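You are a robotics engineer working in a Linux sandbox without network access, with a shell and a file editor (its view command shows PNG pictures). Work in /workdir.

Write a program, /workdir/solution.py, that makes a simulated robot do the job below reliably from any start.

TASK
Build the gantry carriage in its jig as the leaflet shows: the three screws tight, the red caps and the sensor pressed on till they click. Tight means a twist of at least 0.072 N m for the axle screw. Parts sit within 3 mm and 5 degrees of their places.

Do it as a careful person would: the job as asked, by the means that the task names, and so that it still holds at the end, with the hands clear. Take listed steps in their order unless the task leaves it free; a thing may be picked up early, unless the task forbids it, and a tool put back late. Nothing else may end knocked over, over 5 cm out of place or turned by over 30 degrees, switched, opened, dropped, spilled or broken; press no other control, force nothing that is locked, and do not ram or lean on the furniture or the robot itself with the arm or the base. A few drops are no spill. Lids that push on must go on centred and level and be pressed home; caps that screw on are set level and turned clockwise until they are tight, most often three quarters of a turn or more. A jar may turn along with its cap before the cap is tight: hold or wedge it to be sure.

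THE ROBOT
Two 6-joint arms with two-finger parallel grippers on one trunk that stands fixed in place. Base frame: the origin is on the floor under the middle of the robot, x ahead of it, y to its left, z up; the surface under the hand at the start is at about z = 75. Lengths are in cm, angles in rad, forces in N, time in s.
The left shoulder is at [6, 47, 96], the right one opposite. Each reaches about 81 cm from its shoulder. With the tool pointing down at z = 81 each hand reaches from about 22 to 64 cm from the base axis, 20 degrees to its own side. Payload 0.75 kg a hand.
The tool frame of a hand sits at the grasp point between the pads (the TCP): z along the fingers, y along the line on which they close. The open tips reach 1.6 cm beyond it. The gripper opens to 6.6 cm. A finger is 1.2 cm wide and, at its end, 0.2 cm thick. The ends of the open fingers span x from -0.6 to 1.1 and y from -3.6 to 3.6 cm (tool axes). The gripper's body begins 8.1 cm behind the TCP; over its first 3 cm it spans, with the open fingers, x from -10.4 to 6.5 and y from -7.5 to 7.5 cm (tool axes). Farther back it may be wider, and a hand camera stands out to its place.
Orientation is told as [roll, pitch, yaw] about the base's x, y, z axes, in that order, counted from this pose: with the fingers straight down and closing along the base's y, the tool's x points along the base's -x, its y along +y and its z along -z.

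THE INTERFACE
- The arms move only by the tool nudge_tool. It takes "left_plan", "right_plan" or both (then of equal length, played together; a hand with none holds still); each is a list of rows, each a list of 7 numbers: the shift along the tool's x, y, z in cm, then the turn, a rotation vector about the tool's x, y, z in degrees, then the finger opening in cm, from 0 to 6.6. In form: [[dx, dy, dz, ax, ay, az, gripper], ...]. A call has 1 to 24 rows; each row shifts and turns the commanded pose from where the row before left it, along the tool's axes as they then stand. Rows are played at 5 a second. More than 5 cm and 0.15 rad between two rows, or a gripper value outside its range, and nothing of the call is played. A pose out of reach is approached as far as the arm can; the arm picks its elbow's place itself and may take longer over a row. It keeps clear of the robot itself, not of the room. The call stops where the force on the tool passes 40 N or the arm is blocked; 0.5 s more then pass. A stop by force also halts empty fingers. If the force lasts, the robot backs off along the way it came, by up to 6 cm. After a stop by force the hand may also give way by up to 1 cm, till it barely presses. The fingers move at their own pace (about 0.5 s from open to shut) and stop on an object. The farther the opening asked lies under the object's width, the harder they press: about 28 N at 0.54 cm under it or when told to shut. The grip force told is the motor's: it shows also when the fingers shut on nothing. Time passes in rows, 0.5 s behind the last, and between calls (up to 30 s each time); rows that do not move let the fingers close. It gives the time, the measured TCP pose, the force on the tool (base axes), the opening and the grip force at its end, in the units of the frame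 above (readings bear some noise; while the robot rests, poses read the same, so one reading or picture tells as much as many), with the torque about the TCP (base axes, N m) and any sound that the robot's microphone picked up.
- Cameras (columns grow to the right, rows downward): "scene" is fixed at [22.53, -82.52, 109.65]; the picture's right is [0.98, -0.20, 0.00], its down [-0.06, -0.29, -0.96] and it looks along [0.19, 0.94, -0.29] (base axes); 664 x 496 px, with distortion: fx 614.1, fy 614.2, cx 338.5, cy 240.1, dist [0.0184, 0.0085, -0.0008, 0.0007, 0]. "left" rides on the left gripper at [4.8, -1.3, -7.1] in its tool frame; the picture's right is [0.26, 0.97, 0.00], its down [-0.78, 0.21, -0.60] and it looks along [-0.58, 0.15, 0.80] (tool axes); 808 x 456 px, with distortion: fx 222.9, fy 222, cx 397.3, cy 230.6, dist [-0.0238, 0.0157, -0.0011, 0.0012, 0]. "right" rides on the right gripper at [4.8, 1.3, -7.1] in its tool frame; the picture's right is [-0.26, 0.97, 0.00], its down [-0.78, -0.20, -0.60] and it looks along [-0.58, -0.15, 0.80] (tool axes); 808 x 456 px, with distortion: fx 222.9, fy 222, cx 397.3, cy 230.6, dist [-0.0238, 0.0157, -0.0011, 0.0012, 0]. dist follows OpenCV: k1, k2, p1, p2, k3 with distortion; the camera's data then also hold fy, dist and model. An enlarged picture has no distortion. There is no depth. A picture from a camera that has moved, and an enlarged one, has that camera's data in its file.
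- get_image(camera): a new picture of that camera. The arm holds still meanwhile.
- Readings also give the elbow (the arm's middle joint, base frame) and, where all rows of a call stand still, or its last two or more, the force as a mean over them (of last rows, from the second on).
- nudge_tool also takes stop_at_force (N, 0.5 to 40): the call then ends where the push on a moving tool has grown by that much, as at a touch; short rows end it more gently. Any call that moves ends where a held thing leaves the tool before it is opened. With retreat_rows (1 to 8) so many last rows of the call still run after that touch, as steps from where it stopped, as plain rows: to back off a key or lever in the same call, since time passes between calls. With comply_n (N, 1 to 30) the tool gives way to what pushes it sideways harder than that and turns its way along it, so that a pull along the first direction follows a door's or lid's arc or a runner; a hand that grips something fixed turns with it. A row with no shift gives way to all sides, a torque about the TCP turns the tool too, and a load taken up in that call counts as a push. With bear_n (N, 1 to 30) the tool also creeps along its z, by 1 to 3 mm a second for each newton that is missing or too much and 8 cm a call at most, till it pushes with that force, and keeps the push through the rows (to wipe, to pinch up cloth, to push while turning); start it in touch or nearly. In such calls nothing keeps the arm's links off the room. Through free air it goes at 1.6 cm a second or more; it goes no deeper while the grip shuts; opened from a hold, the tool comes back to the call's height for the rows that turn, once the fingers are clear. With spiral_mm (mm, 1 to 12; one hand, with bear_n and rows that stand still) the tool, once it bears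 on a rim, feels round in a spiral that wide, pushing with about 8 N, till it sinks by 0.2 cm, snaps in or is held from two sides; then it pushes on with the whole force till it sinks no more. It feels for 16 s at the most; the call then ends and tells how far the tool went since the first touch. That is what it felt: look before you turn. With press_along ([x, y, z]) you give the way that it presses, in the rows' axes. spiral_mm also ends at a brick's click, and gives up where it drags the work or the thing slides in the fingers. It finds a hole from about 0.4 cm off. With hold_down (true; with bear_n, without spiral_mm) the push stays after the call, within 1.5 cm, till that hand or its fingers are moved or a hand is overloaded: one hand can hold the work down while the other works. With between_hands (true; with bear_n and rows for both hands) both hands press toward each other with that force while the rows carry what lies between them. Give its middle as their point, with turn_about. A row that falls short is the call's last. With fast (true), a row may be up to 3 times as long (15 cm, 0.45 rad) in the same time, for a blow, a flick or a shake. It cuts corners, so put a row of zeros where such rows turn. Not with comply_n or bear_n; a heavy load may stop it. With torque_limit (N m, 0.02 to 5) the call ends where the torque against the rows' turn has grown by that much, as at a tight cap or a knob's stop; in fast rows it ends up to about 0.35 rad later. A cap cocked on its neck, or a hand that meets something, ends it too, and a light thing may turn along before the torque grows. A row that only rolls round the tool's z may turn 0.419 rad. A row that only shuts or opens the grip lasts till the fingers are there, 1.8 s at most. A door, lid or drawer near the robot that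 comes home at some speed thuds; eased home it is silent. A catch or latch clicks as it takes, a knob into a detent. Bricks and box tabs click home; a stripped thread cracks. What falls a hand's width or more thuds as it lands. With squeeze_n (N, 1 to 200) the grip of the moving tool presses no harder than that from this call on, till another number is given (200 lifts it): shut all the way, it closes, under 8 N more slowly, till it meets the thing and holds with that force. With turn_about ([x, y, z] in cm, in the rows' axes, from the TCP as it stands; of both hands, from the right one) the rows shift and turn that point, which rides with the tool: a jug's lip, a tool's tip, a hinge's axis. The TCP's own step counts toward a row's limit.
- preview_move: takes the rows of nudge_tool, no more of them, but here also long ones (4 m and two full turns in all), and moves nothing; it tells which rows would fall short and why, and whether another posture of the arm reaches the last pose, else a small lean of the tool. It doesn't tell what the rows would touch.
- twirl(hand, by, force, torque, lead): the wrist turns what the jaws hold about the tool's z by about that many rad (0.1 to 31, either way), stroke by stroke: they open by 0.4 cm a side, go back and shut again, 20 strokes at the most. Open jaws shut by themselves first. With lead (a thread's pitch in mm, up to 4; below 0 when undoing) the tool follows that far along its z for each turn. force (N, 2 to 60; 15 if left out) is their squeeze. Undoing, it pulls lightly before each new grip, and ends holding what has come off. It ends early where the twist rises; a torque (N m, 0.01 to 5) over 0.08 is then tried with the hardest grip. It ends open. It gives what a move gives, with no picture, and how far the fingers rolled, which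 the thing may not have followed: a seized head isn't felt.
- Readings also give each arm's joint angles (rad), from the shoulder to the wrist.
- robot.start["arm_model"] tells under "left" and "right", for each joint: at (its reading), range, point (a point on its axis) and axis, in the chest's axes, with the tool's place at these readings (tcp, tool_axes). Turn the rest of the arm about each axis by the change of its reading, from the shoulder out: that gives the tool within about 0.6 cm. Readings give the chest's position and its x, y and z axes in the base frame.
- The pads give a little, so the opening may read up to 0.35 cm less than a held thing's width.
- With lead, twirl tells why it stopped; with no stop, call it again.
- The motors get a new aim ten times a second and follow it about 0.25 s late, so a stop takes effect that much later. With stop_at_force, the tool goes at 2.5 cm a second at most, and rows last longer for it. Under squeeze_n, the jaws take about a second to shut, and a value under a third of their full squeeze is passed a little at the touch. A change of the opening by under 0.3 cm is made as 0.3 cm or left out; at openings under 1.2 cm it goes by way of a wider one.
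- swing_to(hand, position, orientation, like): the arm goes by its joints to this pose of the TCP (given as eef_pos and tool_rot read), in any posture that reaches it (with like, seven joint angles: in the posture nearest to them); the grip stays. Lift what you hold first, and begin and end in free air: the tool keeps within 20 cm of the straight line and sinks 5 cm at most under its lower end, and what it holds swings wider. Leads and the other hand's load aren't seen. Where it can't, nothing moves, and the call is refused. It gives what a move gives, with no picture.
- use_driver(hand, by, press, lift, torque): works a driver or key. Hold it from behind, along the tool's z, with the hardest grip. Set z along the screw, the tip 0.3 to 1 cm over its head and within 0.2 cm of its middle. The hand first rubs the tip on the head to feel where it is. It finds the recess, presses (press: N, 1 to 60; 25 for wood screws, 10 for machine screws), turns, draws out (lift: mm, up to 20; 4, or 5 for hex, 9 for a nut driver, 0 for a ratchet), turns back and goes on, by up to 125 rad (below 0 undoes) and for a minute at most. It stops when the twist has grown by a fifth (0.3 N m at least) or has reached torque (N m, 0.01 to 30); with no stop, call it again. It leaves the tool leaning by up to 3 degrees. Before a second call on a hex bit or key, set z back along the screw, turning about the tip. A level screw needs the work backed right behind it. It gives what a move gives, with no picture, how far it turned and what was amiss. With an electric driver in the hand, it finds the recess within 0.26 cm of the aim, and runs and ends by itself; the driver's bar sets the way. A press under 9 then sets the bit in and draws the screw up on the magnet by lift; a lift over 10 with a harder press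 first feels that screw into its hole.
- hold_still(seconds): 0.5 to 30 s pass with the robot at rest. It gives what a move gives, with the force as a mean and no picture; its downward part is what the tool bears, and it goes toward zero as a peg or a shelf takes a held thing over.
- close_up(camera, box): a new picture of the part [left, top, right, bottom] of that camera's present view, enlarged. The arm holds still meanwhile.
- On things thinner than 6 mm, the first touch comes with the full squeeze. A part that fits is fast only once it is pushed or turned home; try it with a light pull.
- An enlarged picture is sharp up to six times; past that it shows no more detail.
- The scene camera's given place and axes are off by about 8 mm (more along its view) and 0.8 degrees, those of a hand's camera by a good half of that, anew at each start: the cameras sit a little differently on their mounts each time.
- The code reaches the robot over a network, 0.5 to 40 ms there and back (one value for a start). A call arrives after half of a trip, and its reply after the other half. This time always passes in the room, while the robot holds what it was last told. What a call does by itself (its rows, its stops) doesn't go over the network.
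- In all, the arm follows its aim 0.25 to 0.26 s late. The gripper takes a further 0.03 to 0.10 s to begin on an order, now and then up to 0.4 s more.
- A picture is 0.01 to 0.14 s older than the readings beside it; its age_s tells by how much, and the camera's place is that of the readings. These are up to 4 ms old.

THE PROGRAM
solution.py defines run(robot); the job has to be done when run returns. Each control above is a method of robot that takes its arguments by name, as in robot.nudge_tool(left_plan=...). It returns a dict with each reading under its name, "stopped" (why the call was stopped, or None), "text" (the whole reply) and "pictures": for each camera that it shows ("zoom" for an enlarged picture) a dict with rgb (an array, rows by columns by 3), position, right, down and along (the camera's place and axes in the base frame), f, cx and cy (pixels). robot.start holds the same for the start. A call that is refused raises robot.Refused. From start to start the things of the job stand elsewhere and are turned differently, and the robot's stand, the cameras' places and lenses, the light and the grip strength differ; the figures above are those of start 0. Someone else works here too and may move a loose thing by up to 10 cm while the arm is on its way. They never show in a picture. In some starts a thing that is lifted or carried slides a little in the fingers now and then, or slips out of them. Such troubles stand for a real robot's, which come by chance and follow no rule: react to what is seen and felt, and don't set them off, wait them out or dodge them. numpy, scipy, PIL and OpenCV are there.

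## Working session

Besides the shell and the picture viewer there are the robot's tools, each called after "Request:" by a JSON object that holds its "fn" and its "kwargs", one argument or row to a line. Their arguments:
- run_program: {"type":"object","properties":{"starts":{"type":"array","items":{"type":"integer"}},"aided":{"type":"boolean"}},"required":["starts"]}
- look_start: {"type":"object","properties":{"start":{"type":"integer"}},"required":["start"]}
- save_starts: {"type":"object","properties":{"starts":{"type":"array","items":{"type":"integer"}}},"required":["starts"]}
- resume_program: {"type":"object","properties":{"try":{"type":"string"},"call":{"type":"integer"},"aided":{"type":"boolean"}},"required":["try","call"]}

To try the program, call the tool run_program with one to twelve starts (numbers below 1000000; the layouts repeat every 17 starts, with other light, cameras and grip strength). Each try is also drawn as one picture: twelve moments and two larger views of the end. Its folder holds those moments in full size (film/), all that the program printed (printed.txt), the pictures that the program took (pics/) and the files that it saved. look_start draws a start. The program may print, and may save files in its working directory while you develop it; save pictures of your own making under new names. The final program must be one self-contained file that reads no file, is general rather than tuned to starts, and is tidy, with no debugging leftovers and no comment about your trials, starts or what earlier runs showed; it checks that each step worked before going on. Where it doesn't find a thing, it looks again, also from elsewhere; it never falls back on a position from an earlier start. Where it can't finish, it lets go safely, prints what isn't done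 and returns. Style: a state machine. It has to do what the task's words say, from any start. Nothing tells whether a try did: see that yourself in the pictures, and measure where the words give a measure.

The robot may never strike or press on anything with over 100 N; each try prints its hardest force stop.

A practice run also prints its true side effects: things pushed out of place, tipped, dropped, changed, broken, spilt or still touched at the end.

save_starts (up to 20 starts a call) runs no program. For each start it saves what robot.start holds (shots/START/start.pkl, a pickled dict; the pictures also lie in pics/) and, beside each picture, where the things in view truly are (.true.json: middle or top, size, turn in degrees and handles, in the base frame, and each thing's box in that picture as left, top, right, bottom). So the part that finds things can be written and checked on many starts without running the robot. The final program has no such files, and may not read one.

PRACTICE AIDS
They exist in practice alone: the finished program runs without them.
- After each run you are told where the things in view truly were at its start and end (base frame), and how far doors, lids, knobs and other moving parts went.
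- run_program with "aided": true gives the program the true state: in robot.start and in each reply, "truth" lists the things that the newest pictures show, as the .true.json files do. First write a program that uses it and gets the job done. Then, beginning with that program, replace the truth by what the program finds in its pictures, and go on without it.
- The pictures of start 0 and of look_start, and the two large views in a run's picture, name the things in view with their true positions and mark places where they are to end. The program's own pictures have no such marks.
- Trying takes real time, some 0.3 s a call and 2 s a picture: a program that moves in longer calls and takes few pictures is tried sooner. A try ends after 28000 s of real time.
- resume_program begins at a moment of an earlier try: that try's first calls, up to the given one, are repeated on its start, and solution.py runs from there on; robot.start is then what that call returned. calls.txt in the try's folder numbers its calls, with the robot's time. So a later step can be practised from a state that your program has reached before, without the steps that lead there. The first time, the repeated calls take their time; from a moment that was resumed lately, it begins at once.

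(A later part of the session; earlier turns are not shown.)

```bash
cd /workdir/dev/src; wc -l *; cat 10_geometry.py 25_kinds.py 40_hand.py
```

```text
   178 10_geometry.py
   159 20_shapes.py
    82 25_kinds.py
   248 30_pictures.py
   203 40_hand.py
    59 50_calibration.py
   165 60_bench.py
    92 65_room.py
    94 70_plan.py
    97 75_wrench.py
    79 80_survey.py
    34 85_steps.py
   498 90_assembly.py
  1988 total
"""Builds the gantry carriage in its jig, step by step as the leaflet shows.

The hands first survey the bench and calibrate themselves on the jig. Every part then goes through
one state machine: find it, plan a grasp, pick it, fit it and inspect the result. Parts that lie
the wrong way up or out of the fitting hand's reach are set down once more on the way.
Lengths are in cm, angles in rad, forces in N. A pose is a 4 x 4 matrix.
"""
import itertools
from collections import Counter
from contextlib import suppress
from dataclasses import dataclass, field, replace
from enum import Enum, auto
from functools import cached_property

import cv2
import numpy as np
from scipy import ndimage
from scipy.optimize import least_squares, minimize
from scipy.spatial import ConvexHull
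from scipy.spatial.transform import Rotation

deg = np.radians
norm = np.linalg.norm
UP = np.array([0.0, 0.0, 1.0])
BENCH_TOP = 75.0


class Trouble(Exception):
    """A step did not work out; the state machine decides what to try next."""


# ------------------------------------------------------------------------------------------ poses

def turn(axis, angle):
    """Pose that turns about coordinate axis 0, 1 or 2; an array of angles gives an array of poses."""
    angle = np.asarray(angle, float)
    pose = np.tile(np.eye(4), angle.shape + (1, 1))
    i, j = (axis + 1) % 3, (axis + 2) % 3
    pose[..., i, i] = pose[..., j, j] = np.cos(angle)
    pose[..., j, i] = np.sin(angle)
    pose[..., i, j] = -np.sin(angle)
    return pose


def shift(offset):
    offset = np.asarray(offset, float)
    pose = np.tile(np.eye(4), offset.shape[:-1] + (1, 1))
    pose[..., :3, 3] = offset
    return pose


def origin(pose):
    return pose[..., :3, 3]


def moved_to(pose, point):
    return shift(point - origin(pose)) @ pose


def lifted(pose, height):
    return shift(np.multiply.outer(height, UP)) @ pose


def invert(pose):
    return np.linalg.inv(pose)


def apply(pose, points):
    """Points carried by a pose; with an array of poses, a row of points for each."""
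    points = np.asarray(points, float)
    carried = points @ np.swapaxes(pose[..., :3, :3], -1, -2)
    return carried + (origin(pose) if points.ndim == 1 else origin(pose)[..., None, :])


def from_twist(twist):
    """Pose from a rotation vector followed by a shift."""
    pose = shift(twist[3:])
    pose[:3, :3] = Rotation.from_rotvec(twist[:3]).as_matrix()
    return pose


def to_twist(pose):
    return np.concatenate([Rotation.from_matrix(pose[..., :3, :3]).as_rotvec(), origin(pose)], -1)


def heading(vector):
    return np.arctan2(vector[..., 1], vector[..., 0])


def angle_between(a, b):
    return np.arctan2(norm(np.cross(a, b), axis=-1), (a * b).sum(-1))


def spread(angles, lengths):
    """Standard deviations of a twist: three angles in degrees and three lengths."""
    return np.r_[deg(np.broadcast_to(angles, 3)), np.broadcast_to(lengths, 3)]


def pointing(yaw, pitch=0.0, roll=0.0):
    """Tool attitude: fingers down, swung forward by pitch about the closing line, turned by yaw."""
    return turn(2, yaw) @ turn(0, roll) @ turn(1, np.pi - np.asarray(pitch))


# ------------------------------------------------------------------------------------- kinematics

class Linkage:
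    """The six joints of one arm. The side is +1 for the left arm and -1 for the right."""
    UPPER, CRANK, FORE, HAND = np.hypot(30.0, 6.0), np.arctan2(6.0, 30.0), 30.0, 19.97
    LOWEST = np.array([-1.2, -1.5, 0.62, -2.0, 0.33, -2.88])
    HIGHEST = np.array([1.6, 1.16, 2.75, 2.0, 2.08, 2.88])

    def __init__(self, side):
        self.sign = -side
        self.shoulder = np.array([6.0, 47.0 * side, 96.0])

    def frames(self, q):
        """The frame behind each joint, then that of the tool."""
        q = np.moveaxis(np.asarray(q), -1, 0)
        waist = shift(self.shoulder) @ turn(2, self.sign * q[0])
        upper = waist @ turn(1, q[1])
        fore = upper @ shift([6.0, 0.0, 30.0]) @ turn(1, q[2])
        wrist = fore @ shift(self.FORE * UP) @ turn(2, self.sign * q[3])
        bent = wrist @ turn(1, q[4])
        rolled = bent @ turn(2, self.sign * q[5])
        return waist, upper, fore, wrist, bent, rolled, rolled @ shift(self.HAND * UP)

    def pose(self, q):
        return self.frames(q)[-1]

    def steps(self, postures):
        """The twists from each posture's tool pose to the next, in the tool's axes."""
        poses = self.pose(postures)
        return to_twist(invert(poses[:-1]) @ poses[1:])

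    def jacobian(self, q, point):
        """How the joints turn the tool (rows 0 to 2) and move a point riding on it (rows 3 to 5)."""
        frames = self.frames(q)[:6]
        axes = np.array([f[:3, k] * (self.sign if k == 2 else 1) for f, k in zip(frames, (2, 1, 1, 2, 1, 2))])
        return np.vstack([axes.T, np.cross(axes, point - origin(np.array(frames))).T])

    def solve(self, pose):
        """Joint angles for a pose, or NaN where the arm is too short."""
        wrist = origin(pose) - self.HAND * pose[..., :3, 2] - self.shoulder
        cosine = ((wrist ** 2).sum(-1) - self.UPPER ** 2 - self.FORE ** 2) / (2 * self.UPPER * self.FORE)
        bend = np.arccos(np.where(abs(cosine) < 1, cosine, np.nan))
        lean = (np.arctan2(norm(wrist[..., :2], axis=-1), wrist[..., 2])
                - np.arctan2(self.FORE * np.sin(bend), self.UPPER + self.FORE * np.cos(bend)))
        rest = turn(1, -lean - bend) @ turn(2, -heading(wrist)) @ pose
        return np.stack([self.sign * heading(wrist), lean - self.CRANK, bend + self.CRANK,
                         self.sign * heading(rest[..., :3, 2]), np.arccos(np.clip(rest[..., 2, 2], -1, 1)),
                         self.sign * np.arctan2(rest[..., 2, 1], -rest[..., 2, 0])], -1)

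    def raised(self, q, height):
        """The posture with the tool so much higher, leaning outward where the arm would be too short."""
        pose = self.pose(q)
        outward = turn(2, heading(origin(pose) - self.shoulder))
        leans = outward @ turn(1, -deg(np.arange(40))) @ invert(outward)
        postures = self.solve(moved_to(leans @ pose, origin(pose) + height * UP))
        return postures[np.argmax(postures[:, 2] > min(q[2], self.LOWEST[2]) - 0.01)]

    def strain(self, q):
        """How awkward a posture is: small when easy, infinite when out of range."""
        margin = np.minimum(q - self.LOWEST, self.HIGHEST - q)
        with np.errstate(invalid='ignore'):
            inside = (margin > 0).all(-1)
        tight = np.clip(1 - margin / [0.2, 0.1, 0.5, 1.2, 0.3, 0.15], 0, None) ** 2 @ [1, 1, 2.5, 2, 1, 0.5]
        return np.where(inside, tight + 0.05 * q[..., 5] ** 2, np.inf)

    def load(self, q):
        """Rough torque of the arm's own weight about each joint, in N m."""
        elbow, wrist, tool = (origin(self.frames(q)[k]) for k in (2, 3, 6))
        torque = np.zeros(6)
        for point, weight, joints in (((self.shoulder + elbow) / 2, 8, 2), ((elbow + wrist) / 2, 8, 3),
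                                      (0.6 * wrist + 0.4 * tool, 9, 6)):
            torque[:joints] -= weight * self.jacobian(q, point)[5, :joints] / 100
        return torque


# ------------------------------------------------------------------------------------------ parts

@dataclass
class Grasp:
    """A pose of the tool in a part's frame, the part's width there and what speaks against it."""
    pose: np.ndarray
    width: float
    cost: float


def pinches(centre, width, reach, pitches, yaws=(0,), offsets=(0,)):
    """Grasps whose fingertips go so far beyond a point of the part, from several directions (degrees)."""
    return [Grasp(shift(centre) @ pointing(deg(yaw), deg(pitch)) @ shift([offset, 0, reach] - TIP), width, abs(offset))
            for yaw, pitch, offset in itertools.product(yaws, pitches, offsets)]


@dataclass(eq=False)
class Kind:
    """A sort of part. Its frame lies in the middle of its underside, as it sits in the carriage."""
    name: str
    shape: Shape
    colour: str
    folds: int  # how often it looks the same in a turn about its axis
    grasps: list
    tips: tuple = (0,)  # the ways it is found lying, in degrees about its y axis
    rests: tuple = (0,)  # the ways it may be set down; from nearly upright it rights itself
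    close_shape: Shape = None  # what shows of it from close by, off the mat
    clicks: bool = False
    least_score: float = 0.62  # how well a picture must match for it to count as found

    def __post_init__(self):
        self.close_shape = self.close_shape or self.shape
        self.symmetries = turn(2, np.arange(self.folds) * 2 * np.pi / self.folds)
        self.middle = self.shape.points[:, 2].max() / 2 * UP
        self.radius = norm(self.shape.points - self.middle, axis=1).max()

    def lying(self, place, yaw, tip):
        """Its pose with the middle over a place on the bench."""
        pose = turn(1, deg(tip)) @ shift(-self.middle)
        return shift(place - apply(pose, self.shape.points)[:, 2].min() * UP) @ turn(2, yaw) @ pose

    def guesses(self, place, yaw):
        """The ways it may lie at a place, of which the first has this yaw."""
        turns = {SCREW: 12, SENSOR: 20}.get(self) or {ROUND: 1, 6: 3}.get(self.folds, 8)
        yaws = yaw + np.arange(turns) * 2 * np.pi / turns / (6 if self.folds == 6 else 1)
        return [self.lying(place, yaw, tip) for yaw in yaws for tip in self.tips]


ROUND = 24
LEANS = range(-45, 46, 5)
ROUND_SPACER = Kind('round spacer', ROUND_SPACER_SHAPE, 'grey', ROUND, pinches((0, 0, 0.62), 1.6, 0.27, LEANS),
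                    close_shape=tube(ROUND_SPACER_SHAPE, 0.52))
HEX_SPACER = Kind('hexagon spacer', HEX_SPACER_SHAPE, 'yellow', 6, pinches((0, 0, 0.62), 1.7, 0.27, LEANS),
                  close_shape=tube(HEX_SPACER_SHAPE, 0.52, 6))
WHEEL = Kind('guide wheel', WHEEL_SHAPE, 'grey', ROUND, pinches((0, 0, 0.6), 3.9, 0.32, LEANS),
             close_shape=tube(WHEEL_SHAPE, 0.52, outlines=BEARING))
PLATE = Kind('tool plate', PLATE_SHAPE, 'grey', 1, pinches((0.2, 0, 1.7), 3.6, 0.5, LEANS, (0, 180))
             + pinches((0.2, 0, 1.7), 2.4, 0.5, LEANS, (90, 270)))
SCREW = Kind('axle screw', SCREW_SHAPE, 'grey', ROUND,
             pinches((0, 0, 1.34), 0.9, 0.22, range(-110, 111, 5), offsets=(-0.16, 0, 0.16)), (78, 115), (78,))
IDLER = Kind('belt idler', IDLER_SHAPE, 'blue', ROUND, pinches((0, 0, 0.9), 2.4, 0.4, LEANS),
             close_shape=tube(IDLER_SHAPE, 0.42))
CAP = Kind('idler cap', CAP_SHAPE, 'red', ROUND, pinches((0, 0, 0.7), 1.4, 0.3, LEANS), clicks=True)
SENSOR = Kind('home sensor', SENSOR_SHAPE, 'black', 2, pinches((0, 0, 1.2), 2.8, 0.35, range(-120, 121, 10))
              + [Grasp(shift([0, y, 1.1]) @ turn(1, deg(side)) @ grasp.pose, 2.2, 0.5) for y in (-0.85, 0.85)
                 for side in (-90, 90) for grasp in pinches((0, 0, 0), 2.2, 0.3, LEANS, (90, 270))], (90, 0), (90, 0, 20),
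              clicks=True, least_score=0.45)
KINDS = (ROUND_SPACER, HEX_SPACER, WHEEL, PLATE, SCREW, IDLER, CAP, SENSOR)


@dataclass(eq=False)
class Part:
    kind: Kind
    pose: np.ndarray
    fitted: bool = False
    failed_grasps: list = field(default_factory=list)  # tool poses

    @property
    def middle(self):
        return apply(self.pose, self.kind.middle)


# ------------------------------------------------------------------------------------------ hands

class Friction:
    """Learns where each joint comes to rest beside its aim: a drift, a sag and a dead band that grows with load."""
    SCATTER = 1e-3 * np.array([2.5, 3, 4.5, 3, 4, 4])

    def __init__(self):
        self.state = 1e-3 * np.array([np.zeros(6), [0, 2.4, 2.5, 5, 6, 0], [4.5, 1, 3.5, 2, 3, 5],
                                      [0, 1.7, 1.7, 0, 0, 0]]).T
        self.variance = np.tile(1e-6 * np.diag([6, 0.4, 3, 0.15]), (6, 1, 1))

    @staticmethod
    def causes(load, direction):
        return np.c_[np.ones(6), load, -direction, -direction * abs(load)]

    def offset(self, load, direction):
        return (self.state * self.causes(load, direction)).sum(1)

    def learn(self, load, direction, miss, travel):
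        self.variance[:, 0, 0] += 2e-7 + 1e-5 * min(travel, 1)
        for j, causes in enumerate(self.causes(load, direction)):
            if direction[j]:
                gain = self.variance[j] @ causes / (causes @ self.variance[j] @ causes + self.SCATTER[j] ** 2)
                self.state[j] += gain * np.clip(miss[j], -0.008, 0.008)
                self.variance[j] -= np.outer(gain, causes @ self.variance[j])


class Hand:
    """One arm with its gripper and camera. Its poses are true ones: the readings, corrected by a calibration."""
    OPEN = 6.6
    COMPLIANCE = 1 / np.array([80, 205, 270, 60, 70, 30])  # rad per N m
    # Joint offsets, sag of the joints per N m of load, and the twist of the camera on its mount.
    CALIBRATION_SPREAD = np.r_[np.full(6, deg(2.0)), [1e-5, 2e-3, 2e-3, 4e-3, 4e-3, 1e-5], spread(0.5, 0.4)]

    def __init__(self, robot, name):
        self.robot, self.name = robot, name
        self.side = 1 if name == 'left' else -1
        self.arm = Linkage(self.side)
        self.calibration = np.zeros(18)
        self.friction = Friction()
        self.lens = robot.start['pictures'][name]
        self.nominal_mount = from_twist(np.r_[Rotation.from_matrix(
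            [[0.2557 * self.side, -0.7755, -0.5772], [0.9667, 0.2051 * self.side, 0.1527 * self.side],
             [0.0, -0.5971, 0.8022]]).as_rotvec(), 4.8, -1.28 * self.side, -7.15])
        self.grip, self.aim, self.clicks = self.OPEN, None, 0
        self.read(robot.start)

    def read(self, reply):
        pose = shift(reply[self.name + '_eef_pos'])
        pose[:3, :3] = Rotation.from_euler('xyz', reply[self.name + '_tool_rot']).as_matrix()
        self.joints = self.arm.solve(pose @ pointing(0))
        self.opening = reply[self.name + '_width']
        self.force = np.array(reply.get(self.name + '_mean force', reply[self.name + '_contact_force']))
        self.twist = -np.dot(reply[self.name + '_ft_torque'], (pose @ pointing(0))[:3, 2])
        self.clicks += 'click' in reply['text'].lower()
        self.reply = reply

    def correction(self, joints, calibration=None):
        calibration = self.calibration if calibration is None else calibration
        return calibration[:6] + calibration[6:12] * self.arm.load(joints)

    def true_pose(self, joints):
        return self.arm.pose(joints + self.correction(joints))

    def mount(self, calibration=None):
        return self.nominal_mount @ from_twist((self.calibration if calibration is None else calibration)[12:])

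    @property
    def posture(self):
        return self.joints + self.correction(self.joints)

    @property
    def pose(self):
        return self.arm.pose(self.posture)

    def anchor(self, rise=0.0):
        """Gives the arm an absolute aim at its present place, so that later rows start from a known pose."""
        aim = self.arm.raised(self.resting_aim(), rise)
        pose = self.arm.pose(aim)
        angles = Rotation.from_matrix((pose @ pointing(0))[:3, :3]).as_euler('xyz')
        self.read(self.robot.swing_to(hand=self.name, position=origin(pose).tolist(), orientation=angles.tolist(),
                                      like=np.insert(aim, 2, 0).tolist()))
        self.aim = aim

    def play(self, aims, stride=4.0, **options):
        """Sends the arm through these joint aims."""
        passed = [self.aim]
        for aim in aims:
            steps = self.arm.steps(np.linspace(passed[-1], aim, 21))
            count = 1 + int(20 * max(norm(steps[:, :3], axis=1).max() / 0.14, norm(steps[:, 3:], axis=1).max() / stride))
            passed += list(np.linspace(passed[-1], aim, count + 1)[1:])
        rows = [[*step[3:].tolist(), *np.degrees(step[:3]).tolist(), float(self.grip)]
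                for step in self.arm.steps(np.array(passed))]
        for first in range(0, len(rows), 24):
            self.read(self.robot.nudge_tool(**{self.name + '_plan': rows[first:first + 24]}, **options))
            if self.reply['stopped'] or 'out of reach' in self.reply['text']:
                reason, self.aim = self.reply['stopped'] or 'it fell short', self.joints
                self.anchor(0.5)
                raise Trouble(f'the {self.name} arm was stopped: {reason}')
        self.aim = passed[-1]

    def follow(self, postures, push=None, stride=3.5):
        """Goes through true postures, leading each joint by its friction. In touch, give the downward push."""
        aims, first, last, direction = [], self.joints, self.joints, np.zeros(6)
        for posture in postures:
            joints = posture - self.correction(posture - self.correction(posture))
            moves = abs(joints - last) > 2e-4
            direction = np.where(moves, np.sign(joints - last), direction)
            load = self.arm.load(joints)
            pushing = -(push or 0) * self.arm.jacobian(joints, origin(self.arm.pose(joints)))[5] / 100
            lead = self.COMPLIANCE * pushing - self.friction.offset(load, direction)
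            if not aims and abs(joints - last).max() > 0.03:
                aims.append(last + lead)
            aims.append(joints + lead)
            last = np.where(moves, joints, last)
        self.play(aims, stride)
        if push is None:
            self.friction.learn(load, direction, self.joints - joints, norm(joints - first))

    def miss(self, goal, point):
        """The turn and the shift, in base axes, that take a point of the tool to where the goal pose has it."""
        pose = self.pose
        return np.r_[to_twist(goal @ invert(pose))[:3], apply(goal, point) - apply(pose, point)]

    def posture_near(self, goal, point):
        """A posture close to a nearby goal that leaves the sticky big joints alone where the wrist can do."""
        posture, tolerance = self.posture, spread(1.0, (0.04, 0.04, 0.1))
        slopes = self.arm.jacobian(posture, apply(self.pose, point)) / tolerance[:, None]
        wanted = self.miss(goal, point) / tolerance
        options = []
        for big in itertools.product((False, True), repeat=3):
            used = np.array(big + (True,) * 3)
            change = np.zeros(6)
            change[used] = np.linalg.lstsq(slopes[:, used], wanted, rcond=None)[0]
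            options.append((((slopes @ change - wanted) ** 2).sum() + np.dot(big, (0.3, 0.6, 0.4)), posture + change))
        return min(options, key=lambda option: option[0])[1]

    def step_towards(self, goal, point=TIP, push=None):
        self.follow([self.posture_near(goal, point)], push)
        print('      step', 10 * self.miss(goal, point)[3:], np.degrees(self.miss(goal, point)[:3]), push, self.force)  # DEV

    def wobble_towards(self, goal, point, radius, rows=12):
        """Goes to a nearby goal with the wrist circling, which lets a part find its way. Tells how far short it stays."""
        postures = np.linspace(self.posture, self.posture_near(goal, point), rows + 1)[1:]
        phases = np.arange(rows - 1) * 2 * np.pi / 5
        postures[:-1, 3:5] += np.c_[np.cos(phases) / np.sin(self.joints[4]), np.sin(phases)] * radius / self.arm.HAND
        self.follow(postures, push=0)
        print('      wobble', 10 * self.miss(goal, point)[3:], np.degrees(self.miss(goal, point)[:3]), self.force)  # DEV
        return -self.miss(goal, point)[5]

    def settle(self, goal, point=TIP, across=0.04, height=0.1, tries=6, push=None):
        """Brings a point of the tool to where the goal pose has it, within these tolerances if it can."""
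        for _ in range(tries):
            if (abs(self.miss(goal, point)) < spread(1.2, (across, across, height))).all():
                return
            self.step_towards(goal, point, push)

    def rise(self, height):
        self.follow([self.arm.raised(self.posture, part) for part in np.linspace(0, height, 5)[1:]], push=0)

    def lower_to_touch(self, most):
        self.play([self.arm.raised(self.aim, -most)], stop_at_force=12)

    def resting_aim(self):
        """The middle of each joint's dead band, where it does not creep."""
        return self.joints - self.friction.offset(self.arm.load(self.joints), np.zeros(6))

    def rest(self):
        self.play([self.resting_aim()])

    def bear(self, force, rows=1):
        """Pushes with the fingertips from where they are, building the force up over so many rows."""
        torque = force @ self.arm.jacobian(self.joints, apply(self.arm.pose(self.joints), TIP))[3:] / 100
        direction = np.where(abs(torque) > 0.013 * norm(force) + 0.08, np.sign(torque), 0)
        aim = self.joints + self.COMPLIANCE * torque - self.friction.offset(self.arm.load(self.joints), direction)
        self.play(np.linspace(self.aim, aim, rows + 1)[1:])

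    def spin(self, angle, step=0.41, **options):
        """Rolls the tool about its own axis. Returns what stopped it, if anything did."""
        count = 1 + int(abs(angle) / step)
        rows = count * [[0, 0, 0, 0, 0, np.degrees(angle) / count, self.grip]]
        self.read(self.robot.nudge_tool(**{self.name + '_plan': rows}, **options))
        stopped = self.reply['stopped']
        self.aim = self.joints if stopped else self.aim + np.eye(6)[5] * self.arm.sign * angle
        return stopped or ''

    def set_fingers(self, opening, **options):
        self.grip = opening
        self.play([self.aim], **options)

    def look(self):
        return Picture(self, self.robot.get_image(camera=self.name)['pictures'][self.name])

    def zoom(self, points):
        """An enlarged picture that holds these points."""
        wide = Picture(self, self.lens)
        pixels = np.clip(wide.pixels(np.reshape(points, (-1, 3))), 0, wide.size)
        half = wide.size * np.clip((np.ptp(pixels, axis=0) / wide.size).max() / 2, 1 / 12, 1 / 2)
        middle = np.clip((pixels.min(0) + pixels.max(0)) / 2, half, wide.size - half)
        box = np.r_[middle - half, middle + half].round().astype(int).tolist()
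        return Picture(self, self.robot.close_up(camera=self.name, box=box)['pictures']['zoom'])
```

```bash
cd /workdir/dev/src; cat 85_steps.py; sed -n 1,330p 90_assembly.py
```

```text
# ---------------------------------------------------------------------------------------- leaflet

@dataclass
class Step:
    """A part to be put on the jig or on the plate, or a screw that is to be turned in there."""
    name: str
    kind: Kind
    place: np.ndarray
    lead_in: float = 0.0  # how far above its place the part engages
    on_plate: bool = False
    gap: float = None  # how far from its seat a screw is to be left; 0 for tight


def leaflet():
    posts = list(zip(('rear left', 'rear right', 'front'), POSTS))
    pins = list(zip(('left', 'right'), PINS))
    spacers = (ROUND_SPACER, ROUND_SPACER, HEX_SPACER)
    for layer, kinds, z in (('lower ', spacers, 1.4), ('', (WHEEL,) * 3, 2.4), ('upper ', spacers, 3.5)):
        for (name, post), kind in zip(posts, kinds):
            yield Step(f'{layer}{kind.name} on the {name} post', kind, shift([*post, z]) @ turn(2, deg(30)), POST_TOP - z)
    yield Step(PLATE.name, PLATE, shift(POST_TOP * UP))
    # The screws are only started at first, so that the plate can still settle on the next.
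    for name, post in posts:
        yield Step(f'{SCREW.name} in the {name} post', SCREW, shift([*post, 0]), PLATE_TOP, True)
        yield Step(f'starting the {name} screw', SCREW, shift([*post, 0]), PLATE_TOP, True, gap=0.35)
    for name, post in posts[::-1]:
        yield Step(f'tightening the {name} screw', SCREW, shift([*post, 0]), PLATE_TOP, True, gap=0.0)
    for name, pin in pins:
        yield Step(f'{IDLER.name} on the {name} pin', IDLER, shift([*pin, PIN_FOOT]), PIN_TOP - PIN_FOOT, True)
    yield Step(SENSOR.name, SENSOR, shift([*STUD, PLATE_TOP]), STUD_TOP - PLATE_TOP, True)
    for name, pin in pins:
        yield Step(f'{CAP.name} on the {name} pin', CAP, shift([*pin, 2.2]), PIN_TOP - 2.2, True)


# ---------------------------------------------------------------------------------- state machine

class State(Enum):
    PREPARE = auto()
    NEXT_STEP = auto()
    SEARCH = auto()
    PLAN = auto()
    APPROACH = auto()
    PICK = auto()
    SET_DOWN = auto()
    FIT = auto()
    PRESS = auto()
    INSPECT = auto()
    LAY_PLATE = auto()
    INSPECT_PLATE = auto()
    SHIFT_PLATE = auto()
    TAKE_STANCE = auto()
    RUN_DOWN = auto()
    TIGHTEN = auto()
    STEP_DONE = auto()
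    RECOVER = auto()
    FINISH = auto()
    DONE = auto()


class Assembly:
    """Each state has a method of its name, which does its work, checks it and returns the next state."""
    # How often a state may be entered for one step of the leaflet before the job is given up.
    PATIENCE = {State.PREPARE: 3, State.SEARCH: 4, State.PLAN: 25, State.PRESS: 5, State.SHIFT_PLATE: 5,
                State.RUN_DOWN: 12, State.RECOVER: 12}

    def __init__(self, robot):
        self.robot = robot
        self.hands = [Hand(robot, 'left'), Hand(robot, 'right')]
        self.steps = list(leaflet())
        self.state, self.visits = State.PREPARE, Counter()
        self.step, self.hand = self.steps[0], self.hands[0]
        self.bench = self.move = self.part = self.wrench = self.plate = None
        self.in_hand = None  # the held part's pose in the tool frame
        self.gap = None  # how far the present screw is from its seat

    def advance(self):
        self.visits[self.state] += 1
        if self.visits[self.state] > self.PATIENCE.get(self.state, np.inf):
            self.state = State.FINISH
        try:
            self.state = getattr(self, self.state.name.lower())()
        except (Trouble, self.robot.Refused) as trouble:
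            print(f'{self.step.name}: {trouble}')
            self.state = State.DONE if self.state is State.FINISH else State.RECOVER

    # .................................................................................... moving

    @property
    def support(self):
        """The shape and pose of what the present step's part goes onto."""
        if self.step.on_plate:
            return PLATE_SHAPE, next(part.pose for part in self.bench.parts if part.kind is PLATE and part.fitted)
        return JIG, self.bench.jig

    def travel(self, hand, posture):
        """Takes a hand to a posture, with the other one out of its way."""
        for other in self.hands:
            if other is not hand and abs(other.posture - parked(other)).max() > 0.1:
                self.go(other, parked(other))
        self.go(hand, posture)

    def go(self, hand, posture):
        held = self.part if self.in_hand is not None and hand is self.hand else None
        surface = gripper_cloud(hand, max(hand.grip, hand.opening))
        if held:
            points = held.kind.shape.points
            surface = np.vstack([surface, cloud(apply(self.in_hand, points[::1 + len(points) // 60]), 0.3, 0.3)])
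        relief = Relief(self.bench, held)
        if not np.isfinite(posture).all() or relief.room(hand, posture[None], surface) < -0.3:
            raise Trouble(f'the {hand.name} hand cannot get there')
        way, stride = relief.route(hand, posture, surface)
        print('      way', origin(hand.arm.pose(way)).round().tolist(), stride)  # DEV
        hand.follow(way, stride=stride)
        hand.rest()

    def holds_part(self):
        return self.in_hand is not None and -0.45 < self.hand.opening - self.move.grasp.width < 0.3

    def grip_part(self, pose):
        """Shuts the fingers on the part, which lies at this pose."""
        hand, grasp = self.hand, self.move.grasp
        hand.set_fingers(0.0)
        print('    gripped', hand.opening, 10 * hand.miss(pose @ grasp.pose, TIP)[3:])  # DEV
        if not -0.45 < hand.opening - grasp.width < 0.15:
            raise Trouble(f'the {self.part.kind.name} was not gripped')
        in_hand = invert(hand.pose) @ pose
        self.in_hand = shift([0, -apply(in_hand, apply(grasp.pose, TIP))[1], 0]) @ in_hand

    def let_go(self):
        self.part.pose = self.hand.pose @ self.in_hand
        self.hand.set_fingers(self.move.grasp.width + GAP)
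        self.in_hand = None

    # ................................................................................... looking

    def sight(self, picture, shape, pose):
        """Where the jig or the plate, which is thought to be at this pose, shows in a picture."""
        if self.in_hand is not None:
            self.part.pose = self.hand.pose @ self.in_hand
        options = dict(sigma=spread(0.5, 0.6), screens=self.bench.screens(picture, shape), reach=6)
        match = picture.match(shape, pose, slide=12, **options)
        if match.score < 0.8:
            guesses = [match.pose, *shift(np.vstack([circle(0.35, 0, corners=6), circle(0.7, 0, corners=8)])) @ pose]
            match = picture.best_match(shape, guesses, **options)
        print('    support %.2f' % match.score, 10 * origin(invert(pose) @ match.pose), np.degrees(to_twist(invert(pose) @ match.pose)[:3]))  # DEV
        if match.score < 0.6:
            raise Trouble('the carriage cannot be made out')
        return match.pose

    def sight_support(self):
        return self.sight(self.hand.look(), *self.support)

    def pictures_past_plate(self, tool):
        """Pictures from either side of a tool pose, from which the plate hides the jig."""
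        for side in (-11, 11):
            for reach in (1, 0.7):
                try:
                    self.travel(self.hand, self.hand.arm.solve(tool @ shift([0, reach * side, 0])))
                except Trouble:
                    continue
                yield self.hand.look()
                break

    def sight_part(self):
        """Looks closely at the part to be picked; tells whether it lies as the move assumes."""
        part, kind = self.part, self.part.kind
        picture = self.hand.zoom(part.middle + lathe([(kind.radius + 0.8, z) for z in (-0.8, 0.8)]))
        match = self.bench.locate(picture, kind, [part.pose], 1.0, part)
        print('    located %.2f' % match.score, 10 * (origin(match.pose) - origin(part.pose)))  # DEV
        if len(kind.tips) > 1 and match.score < 0.9:
            place = np.r_[apply(match.pose, kind.middle)[:2], self.bench.level]
            other = self.bench.locate(picture, kind, kind.guesses(place, 0), 0.5, part)
            if other.score > match.score + 0.04 and angle_between(other.pose[:3, 2], part.pose[:3, 2]) > deg(20):
                print('    lies otherwise %.2f %.2f' % (other.score, match.score))  # DEV
                part.pose = other.pose
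                return False
        if match.score < kind.least_score - 0.07:
            self.bench.parts.remove(part)
            self.bench.scan(self.hand)
            return False
        self.move.source, part.pose = match.pose @ invert(part.pose) @ self.move.source, match.pose
        return True

    def sight_held(self, fresh=False):
        """Measures how the part sits between the fingers. An earlier measure stands unless the part has slid."""
        hand, kind = self.hand, self.part.kind
        if not self.holds_part():
            raise Trouble(f'the {kind.name} has slipped out of the fingers')
        picture = hand.zoom(apply(hand.pose @ self.in_hand, kind.middle + 1.6 * (kind.shape.points - kind.middle)))
        pivot, scale = picture.tool @ shift(apply(self.in_hand @ self.move.grasp.pose, TIP)), picture.focal[0] / 10
        options = dict(screens=picture.screens(0.08), pivot=pivot, reach=int(0.07 * scale) + 3)
        crosswise = np.cross(self.in_hand[:3, 2], [0, 1, 0])
        sways, offsets = ((0, -10, 10), (0, -0.1, 0.1)) if kind is SCREW else ((0,), (0,))
        guesses = [pivot @ from_twist(np.r_[deg(sway * crosswise + [0, pitch, 0]), offset, 0, 0]) @ invert(pivot)
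                   @ picture.tool @ self.in_hand for pitch in (0, -10, 10) for sway in sways for offset in offsets]
        play = 6 if kind is SCREW else 1
        match = max((picture.best_match(kind.close_shape, guesses[::every], spread((play, 6, play), (0.2, 0.04, 0.08)),
                                        slide=int(slide * scale), **options) for slide, every in ((0, 1), (0.35, len(offsets)))),
                    key=lambda match: match.score)
        print('    held %.2f' % match.score, 10 * (origin(invert(picture.tool) @ match.pose) - origin(self.in_hand)), np.degrees(to_twist(invert(picture.tool) @ match.pose @ invert(self.in_hand))[:3]))  # DEV
        if not fresh:
            unmoved = picture.match(kind.close_shape, guesses[0], spread(0.1, 0.005), **options)
            print('    unmoved %.2f' % unmoved.score)  # DEV
            if unmoved.score > max(match.score - 0.12, 0.45):
                return
        if match.score < 0.5:
            raise Trouble(f'the {kind.name} does not sit between the fingers')
        self.in_hand = invert(picture.tool) @ match.pose

    def sight_head(self):
        """How far the screw has still to go down, or None if it does not show."""
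        start = self.plate @ self.step.place
        picture = self.hand.zoom(apply(start, lathe([(1.0, 0.3), (1.0, 1.8)])))
        match = picture.best_match(SCREW_SHAPE, lifted(start, -np.linspace(0, SCREW_TRAVEL, 4)), spread(1, (0.08, 0.08, 0.2)),
                                   screens=picture.screens() + [(PLATE_SHAPE, self.plate, 0)], reach=8, slide=10)
        print('    head %.2f' % match.score, origin(invert(start) @ match.pose))  # DEV
        return SCREW_TRAVEL + origin(invert(start) @ match.pose)[2] if match.score > 0.6 else None

    # .................................................................................... states

    def prepare(self):
        self.bench = None
        bench = Bench(calibrate(self.hands).jig)
        survey(self.hands, bench)
        self.bench = bench
        print('parts', [len(self.bench.loose(kind)) for kind in KINDS])  # DEV
        return State.NEXT_STEP

    def next_step(self):
        if not self.steps:
            return State.FINISH
        self.step, self.move = self.steps[0], None
        return State.PLAN if self.step.gap is None else State.TAKE_STANCE

    def search(self):
        """Surveys the bench again, each time from other places."""
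        for hand in self.hands:
            self.go(hand, parked(hand))
        count = self.visits[State.SEARCH]
        if count == 3:
            self.bench.parts = [part for part in self.bench.parts if part.fitted]
        survey(self.hands, self.bench, 4 * np.array([np.cos(2.4 * count), np.sin(2.4 * count)]))
        return State.PLAN

    def plan(self):
        seat = self.support[1] @ self.step.place
        for relays in (False, True):
            moves = [plan_move(self.hands, Relief(self.bench, part), part, seat, self.step.lead_in, relays)
                     for part in self.bench.loose(self.step.kind)]
            self.move = min(moves, key=lambda move: move.cost, default=None)
            if moves and self.move.cost < (np.inf if relays else RELAY_COST + 2):
                self.hand, self.part = self.move.hand, self.move.part
                print('    move', self.hand.name, self.move.final, '%.1f' % self.move.cost, origin(self.move.source), origin(self.move.target), 'tilts', [round(np.degrees(angle_between((p @ self.move.grasp.pose)[:3, 2], -UP))) for p in (self.move.source, self.move.target)])  # DEV
                return State.APPROACH
        print('    no move for', [part.middle for part in self.bench.loose(self.step.kind)])  # DEV
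        self.move = None
        return State.SEARCH

    def approach(self):
        hand, move = self.hand, self.move
        hand.grip = move.grasp.width + GAP
        self.travel(hand, hand.arm.solve(lifted(move.source @ move.grasp.pose, HOVER)))
        planned = self.part.pose
        self.bench.scan(hand)
        move.source = self.part.pose @ invert(planned) @ move.source
        return State.PICK if self.part in self.bench.parts and self.sight_part() else State.PLAN

    def pick(self):
        hand, move = self.hand, self.move
        hand.settle(lifted(move.source @ move.grasp.pose, 1.3), across=0.2, height=0.3)
        if self.part.kind is SCREW:
            hand.rest()
            if not self.sight_part():
                return State.PLAN
        tool = move.source @ move.grasp.pose
        hand.step_towards(lifted(tool, 0.5))
        if self.part.kind is SCREW:
            # It lies so low that the fingertips have to graze the mat.
            spare = apply(tool, fingers(0, 0.3).points)[:, 2].min() - apply(move.source, SCREW_SHAPE.points)[:, 2].min()
            hand.settle(lifted(tool, 0.3 - spare), across=0.12, height=0.25, tries=3)
            tool = lifted(tool, -spare)
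            hand.step_towards(lifted(tool, -0.15), push=0)
        hand.settle(tool, across=0.15 if self.part.kind is SCREW else 0.1, height=0.1, tries=4, push=0)
        self.grip_part(move.source)
        hand.rise(HOVER)
        hand.rest()
        self.sight_held(fresh=True)
        return State.SET_DOWN if not move.final else State.LAY_PLATE if self.part.kind is PLATE else State.FIT

    def set_down(self):
        hand, part, tool = self.hand, self.part, self.move.target @ invert(self.in_hand)
        self.travel(hand, hand.arm.solve(lifted(tool, HOVER)))
        with suppress(Trouble):
            self.sight_held()
        tool = self.move.target @ invert(self.in_hand)
        for rise in (1.5, 0.6, 0.2, -0.1):
            hand.step_towards(lifted(tool, rise), push=0)
        self.let_go()
        hand.rise(HOVER)
        if angle_between(part.pose[:3, 2], UP) < deg(35):
            part.pose = part.kind.lying(np.r_[part.middle[:2], self.bench.level], heading(part.pose[:3, 1]) - np.pi / 2, 0)
        return State.PLAN

    def feel_in(self, tool):
        """Lowers the held part onto its post or into its hole until the tool is at this pose; tells whether it went."""
        hand, point, lead_in = self.hand, origin(self.in_hand), self.step.lead_in
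        hand.settle(lifted(tool, lead_in + 0.25), point, across=0.12, height=0.12, tries=3)
        for depth in (0.45, 1.0):
            if depth < lead_in and hand.wobble_towards(lifted(tool, lead_in - depth), point, 0.1) > depth / 2:
                return False
        if self.part.kind.clicks:
            hand.wobble_towards(tool, point, 0.05)
            return True
        return any(hand.wobble_towards(lifted(tool, -0.2), point, radius) < 0.45 for radius in (0.05, 0.12, 0.2))

    def fit(self):
        hand, kind, lead_in = self.hand, self.part.kind, self.step.lead_in
        place = invert(self.support[1]) @ self.move.target
        self.travel(hand, hand.arm.solve(lifted(self.move.target @ invert(self.in_hand), lead_in + 1.5)))
        hand.clicks = 0
        for attempt in range(12):
            self.sight_held()
            aside = 0.05 * np.sqrt(max(attempt - 2, 0)) * np.array([np.cos(2.4 * attempt), np.sin(2.4 * attempt), 0])
            tool = shift(aside) @ self.sight_support() @ place @ invert(self.in_hand)
            if self.feel_in(tool):
                print('    attempts', attempt + 1, 'stays above', -10 * hand.miss(tool, origin(self.in_hand))[5])  # DEV
                self.let_go()
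                self.part.pose, self.part.fitted = self.move.target, True
                hand.rise(lead_in + 1.5)
                return State.PRESS if kind.clicks else State.INSPECT
            hand.rise(hand.miss(tool, origin(self.in_hand))[5] + lead_in + 0.8)
            hand.rest()
        raise Trouble(f'the {kind.name} does not go on')

    def press(self):
        """Presses the part home from above, harder and harder until it clicks."""
        kind = self.part.kind
        heard = self.hand.clicks
        hand, opening, grasp = pressing_grasp(self.hands, Relief(self.bench, self.part), kind, self.part.pose)
        self.hand, hand.grip, hand.clicks = hand, opening, heard
        place = invert(self.support[1]) @ self.part.pose @ grasp
        self.travel(hand, hand.arm.solve(lifted(self.part.pose @ grasp, self.step.lead_in + 1.5)))
        tool = self.sight_support() @ place
        hand.settle(lifted(tool, self.step.lead_in + 0.2), across=0.08, height=0.15)
        hand.step_towards(lifted(tool, self.step.lead_in / 2), push=0)
        hand.step_towards(tool, push=2)
        with suppress(Trouble):
            for push in (10, 16, 21, 25, 28, 31) if kind.clicks else (4, 8):
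                heard = hand.clicks
                hand.bear(-push * UP, rows=3)
                print('    push', hand.name, push, 10 * hand.miss(tool, TIP)[3:], hand.force, hand.clicks)  # DEV
                if heard:
                    break
        hand.anchor()
        hand.rise(self.step.lead_in + 1.5)
        hand.grip = 3.5
        return State.INSPECT

    def inspect(self):
        """Sees that the part sits in its place."""
        hand, kind = self.hand, self.part.kind
        hand.rest()
        if kind is SCREW:
            return State.STEP_DONE
```

```bash
cd /workdir/dev/src; sed -n '331,$p' 90_assembly.py
```

```text
        seat = self.sight_support() @ self.step.place
        picture = hand.zoom(apply(seat, kind.middle + 1.5 * (kind.shape.points - kind.middle)))
        match = picture.best_match(kind.shape, lifted(seat, np.array([0, 0.5])), spread((1, 1, 5), (0.1, 0.1, 0.5)),
                                   screens=picture.screens(), reach=14)
        print('    inspected %.2f' % match.score, 10 * origin(invert(seat) @ match.pose), np.degrees(to_twist(invert(seat) @ match.pose)[:3]), hand.clicks)  # DEV
        if kind.clicks and hand.clicks:
            return State.STEP_DONE
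        if match.score < 0.4:
            self.bench.parts.remove(self.part)
            raise Trouble(f'the {kind.name} is not in its place')
        return State.PRESS if kind.clicks or origin(invert(seat) @ match.pose)[2] > 0.4 else State.STEP_DONE

    def lower_plate(self, jig):
        hand, point = self.hand, origin(self.in_hand)
        tool = jig @ self.step.place @ invert(self.in_hand)
        hand.settle(lifted(tool, 0.25), point, across=0.05, height=0.15, tries=6)
        hand.step_towards(lifted(tool, -0.05), point, push=1)
        hand.settle(tool, point, across=0.04, height=0.2, tries=4, push=1)
        print('    laid', 10 * hand.miss(tool, point)[3:], np.degrees(hand.miss(tool, point)[:3]))  # DEV
        self.let_go()
        self.part.pose, self.part.fitted = self.move.target, True
        hand.rise(HOVER)
        return State.INSPECT_PLATE

    def lay_plate(self):
        hand, jig = self.hand, self.bench.jig
        hover = lifted(self.move.target @ invert(self.in_hand), 1.5)
        sightings = [to_twist(invert(jig) @ self.sight(picture, JIG, jig)) for picture in self.pictures_past_plate(hover)]
        self.travel(hand, hand.arm.solve(hover))
        self.sight_held()
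        return self.lower_plate(jig @ from_twist(np.mean(sightings or [np.zeros(6)], 0)))

    def inspect_plate(self):
        """Sees that the holes of the plate lie over the posts."""
        place, offsets = self.step.place, []
        for picture in self.pictures_past_plate(lifted(self.move.target @ self.move.grasp.pose, HOVER)):
            seat = self.sight(picture, JIG, self.bench.jig) @ place
            match = picture.match(PLATE_SHAPE, seat, spread((0.1, 0.1, 3), (0.4, 0.4, 0.03)), picture.screens(), slide=10, reach=6)
            print('    plate %.2f' % match.score, 10 * origin(invert(seat) @ match.pose), np.degrees(to_twist(invert(seat) @ match.pose)[:3]))  # DEV
            if match.score > 0.6:
                offsets.append(to_twist(invert(seat) @ match.pose) * [0, 0, 1, 1, 1, 0])
        if not offsets:
            raise Trouble('the plate cannot be seen on the posts')
        offset, holes = from_twist(np.mean(offsets, 0)), np.c_[POSTS, np.zeros(3)]
        self.part.pose = self.bench.jig @ place @ offset
        worst = norm(apply(offset, holes) - holes, axis=1).max()
        print('    worst hole %.2f' % worst)  # DEV
        return State.SHIFT_PLATE if worst > 0.09 + 0.025 * self.visits[State.SHIFT_PLATE] else State.STEP_DONE

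    def shift_plate(self):
        """Takes the plate once more and moves it by what it is off."""
        hand, grasp = self.hand, self.move.grasp.pose
        self.travel(hand, hand.arm.solve(lifted(self.part.pose @ grasp, HOVER)))
        plate = self.sight(hand.look(), PLATE_SHAPE, self.part.pose)
        jig = plate @ invert(self.part.pose) @ self.bench.jig
        hand.settle(lifted(plate @ grasp, 1.0), across=0.15, height=0.3, tries=3)
        hand.settle(plate @ grasp, across=0.05, height=0.15, push=0)
        self.grip_part(plate)
        self.part.fitted = False
        hand.rise(0.5)
        hand.rest()
        self.sight_held(fresh=True)
        return self.lower_plate(jig)

    def take_stance(self):
        hole = origin(self.step.place) + PLATE_TOP * UP
        self.part = min((part for part in self.bench.parts if part.fitted and part.kind is SCREW),
                        key=lambda part: norm(part.middle - apply(self.support[1], hole)))
        self.wrench = Wrench(self.hands, Relief(self.bench, self.part), apply(self.support[1], hole))
        hand = self.hand = self.wrench.hand
        print('    stance', hand.name, len(self.wrench.attitudes), np.degrees(angle_between(self.wrench.attitudes[0, :3, 2], -UP)))  # DEV
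        hand.grip = 2.6
        for share in (0.5, 0.25, 0.75):
            self.travel(hand, hand.arm.solve(self.wrench.overlook(3.0, share)))
            self.plate = self.sight_support()
            self.gap = self.sight_head()
            if self.gap is not None:
                self.wrench.hole = apply(self.plate, hole)
                hand.grip = Wrench.OPENING
                hand.settle(self.wrench.overlook(1.3, share), Wrench.AXIS, across=0.15, height=0.2, tries=3)
                return State.RUN_DOWN
        self.bench.parts.remove(self.part)
        self.steps.insert(0, replace(self.step, name=f'{self.step.name}, which is to be put in again', gap=None))
        raise Trouble('the screw is not in its hole')

    def run_down(self):
        """Turns the screw in as far as the step asks, and sees that it sinks."""
        idle, lowest = 0.0, self.gap
        while idle < 4:
            angle, seated = self.wrench.pinch_stroke(max(self.gap, 0))
            self.gap -= THREAD_PITCH * angle / 2 / np.pi
            seen = self.sight_head()
            self.gap = self.gap if seen is None else (self.gap + seen) / 2
            if self.step.gap > 0 and self.gap < self.step.gap + 0.03:
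                return State.STEP_DONE
            if seated or (self.gap < 0.08 and idle > 1):
                return State.TIGHTEN
            idle += max(angle / 2 / np.pi, 0.4)
            if self.gap < lowest - THREAD_PITCH / 2:
                idle, lowest = 0.0, self.gap
        raise Trouble('the screw does not go in')

    def tighten(self):
        """Gives the screw its last twist, until two strokes have found it tight."""
        tight = 0
        for _ in range(6):
            twist = self.wrench.bearing_stroke()
            if twist is None:
                continue
            if twist < TIGHT / 2 and not tight:
                return State.RUN_DOWN
            tight += twist > 1.15 * TIGHT
            if tight == 2:
                return State.STEP_DONE
        raise Trouble('the screw does not get tight')

    def step_done(self):
        if self.step.gap is not None:
            self.hand.rise(2.0)
        self.steps.pop(0)
        self.visits.clear()
        return State.NEXT_STEP

    def recover(self):
        """Frees the hand after trouble, so that the step can be taken up again."""
        hand, move = self.hand, self.move
        if self.bench is None:
            return State.PREPARE
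        if move:
            move.part.failed_grasps.append(move.source @ move.grasp.pose)
        if self.holds_part():
            hand.rise(1.0)
            move.target, move.final = move.source, False
            return State.SET_DOWN
        if self.in_hand is not None:
            self.bench.parts.remove(self.part)
            self.in_hand = None
        hand.set_fingers(min(max(hand.grip, hand.opening + GAP), Hand.OPEN))
        hand.anchor()
        hand.rise(HOVER)
        hand.rest()
        self.bench.scan(hand)
        if move and move.part.fitted and move.part in self.bench.parts:
            return State.INSPECT_PLATE if move.part.kind is PLATE else State.INSPECT
        return State.NEXT_STEP

    def finish(self):
        """Lets go of what is still held, as low as it can be lowered, and takes the hands away."""
        hand = self.hand
        if self.in_hand is not None:
            with suppress(Trouble):
                self.travel(hand, hand.arm.solve(lifted(self.move.source @ invert(self.in_hand), 1.0)))
            with suppress(Trouble):
                hand.lower_to_touch(origin(hand.pose @ self.in_hand)[2] - self.bench.level)
            self.let_go()
        if hand.opening < 1.2:
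            hand.set_fingers(1.6)
        for hand in self.hands if self.bench else ():
            hand.rise(HOVER)
            self.go(hand, parked(hand))
        return State.DONE


def run(robot):
    assembly = Assembly(robot)
    while assembly.state is not State.DONE:
        assembly.advance()
    print('Not done: ' + '; '.join(step.name for step in assembly.steps) if assembly.steps else 'The carriage is built.')
```

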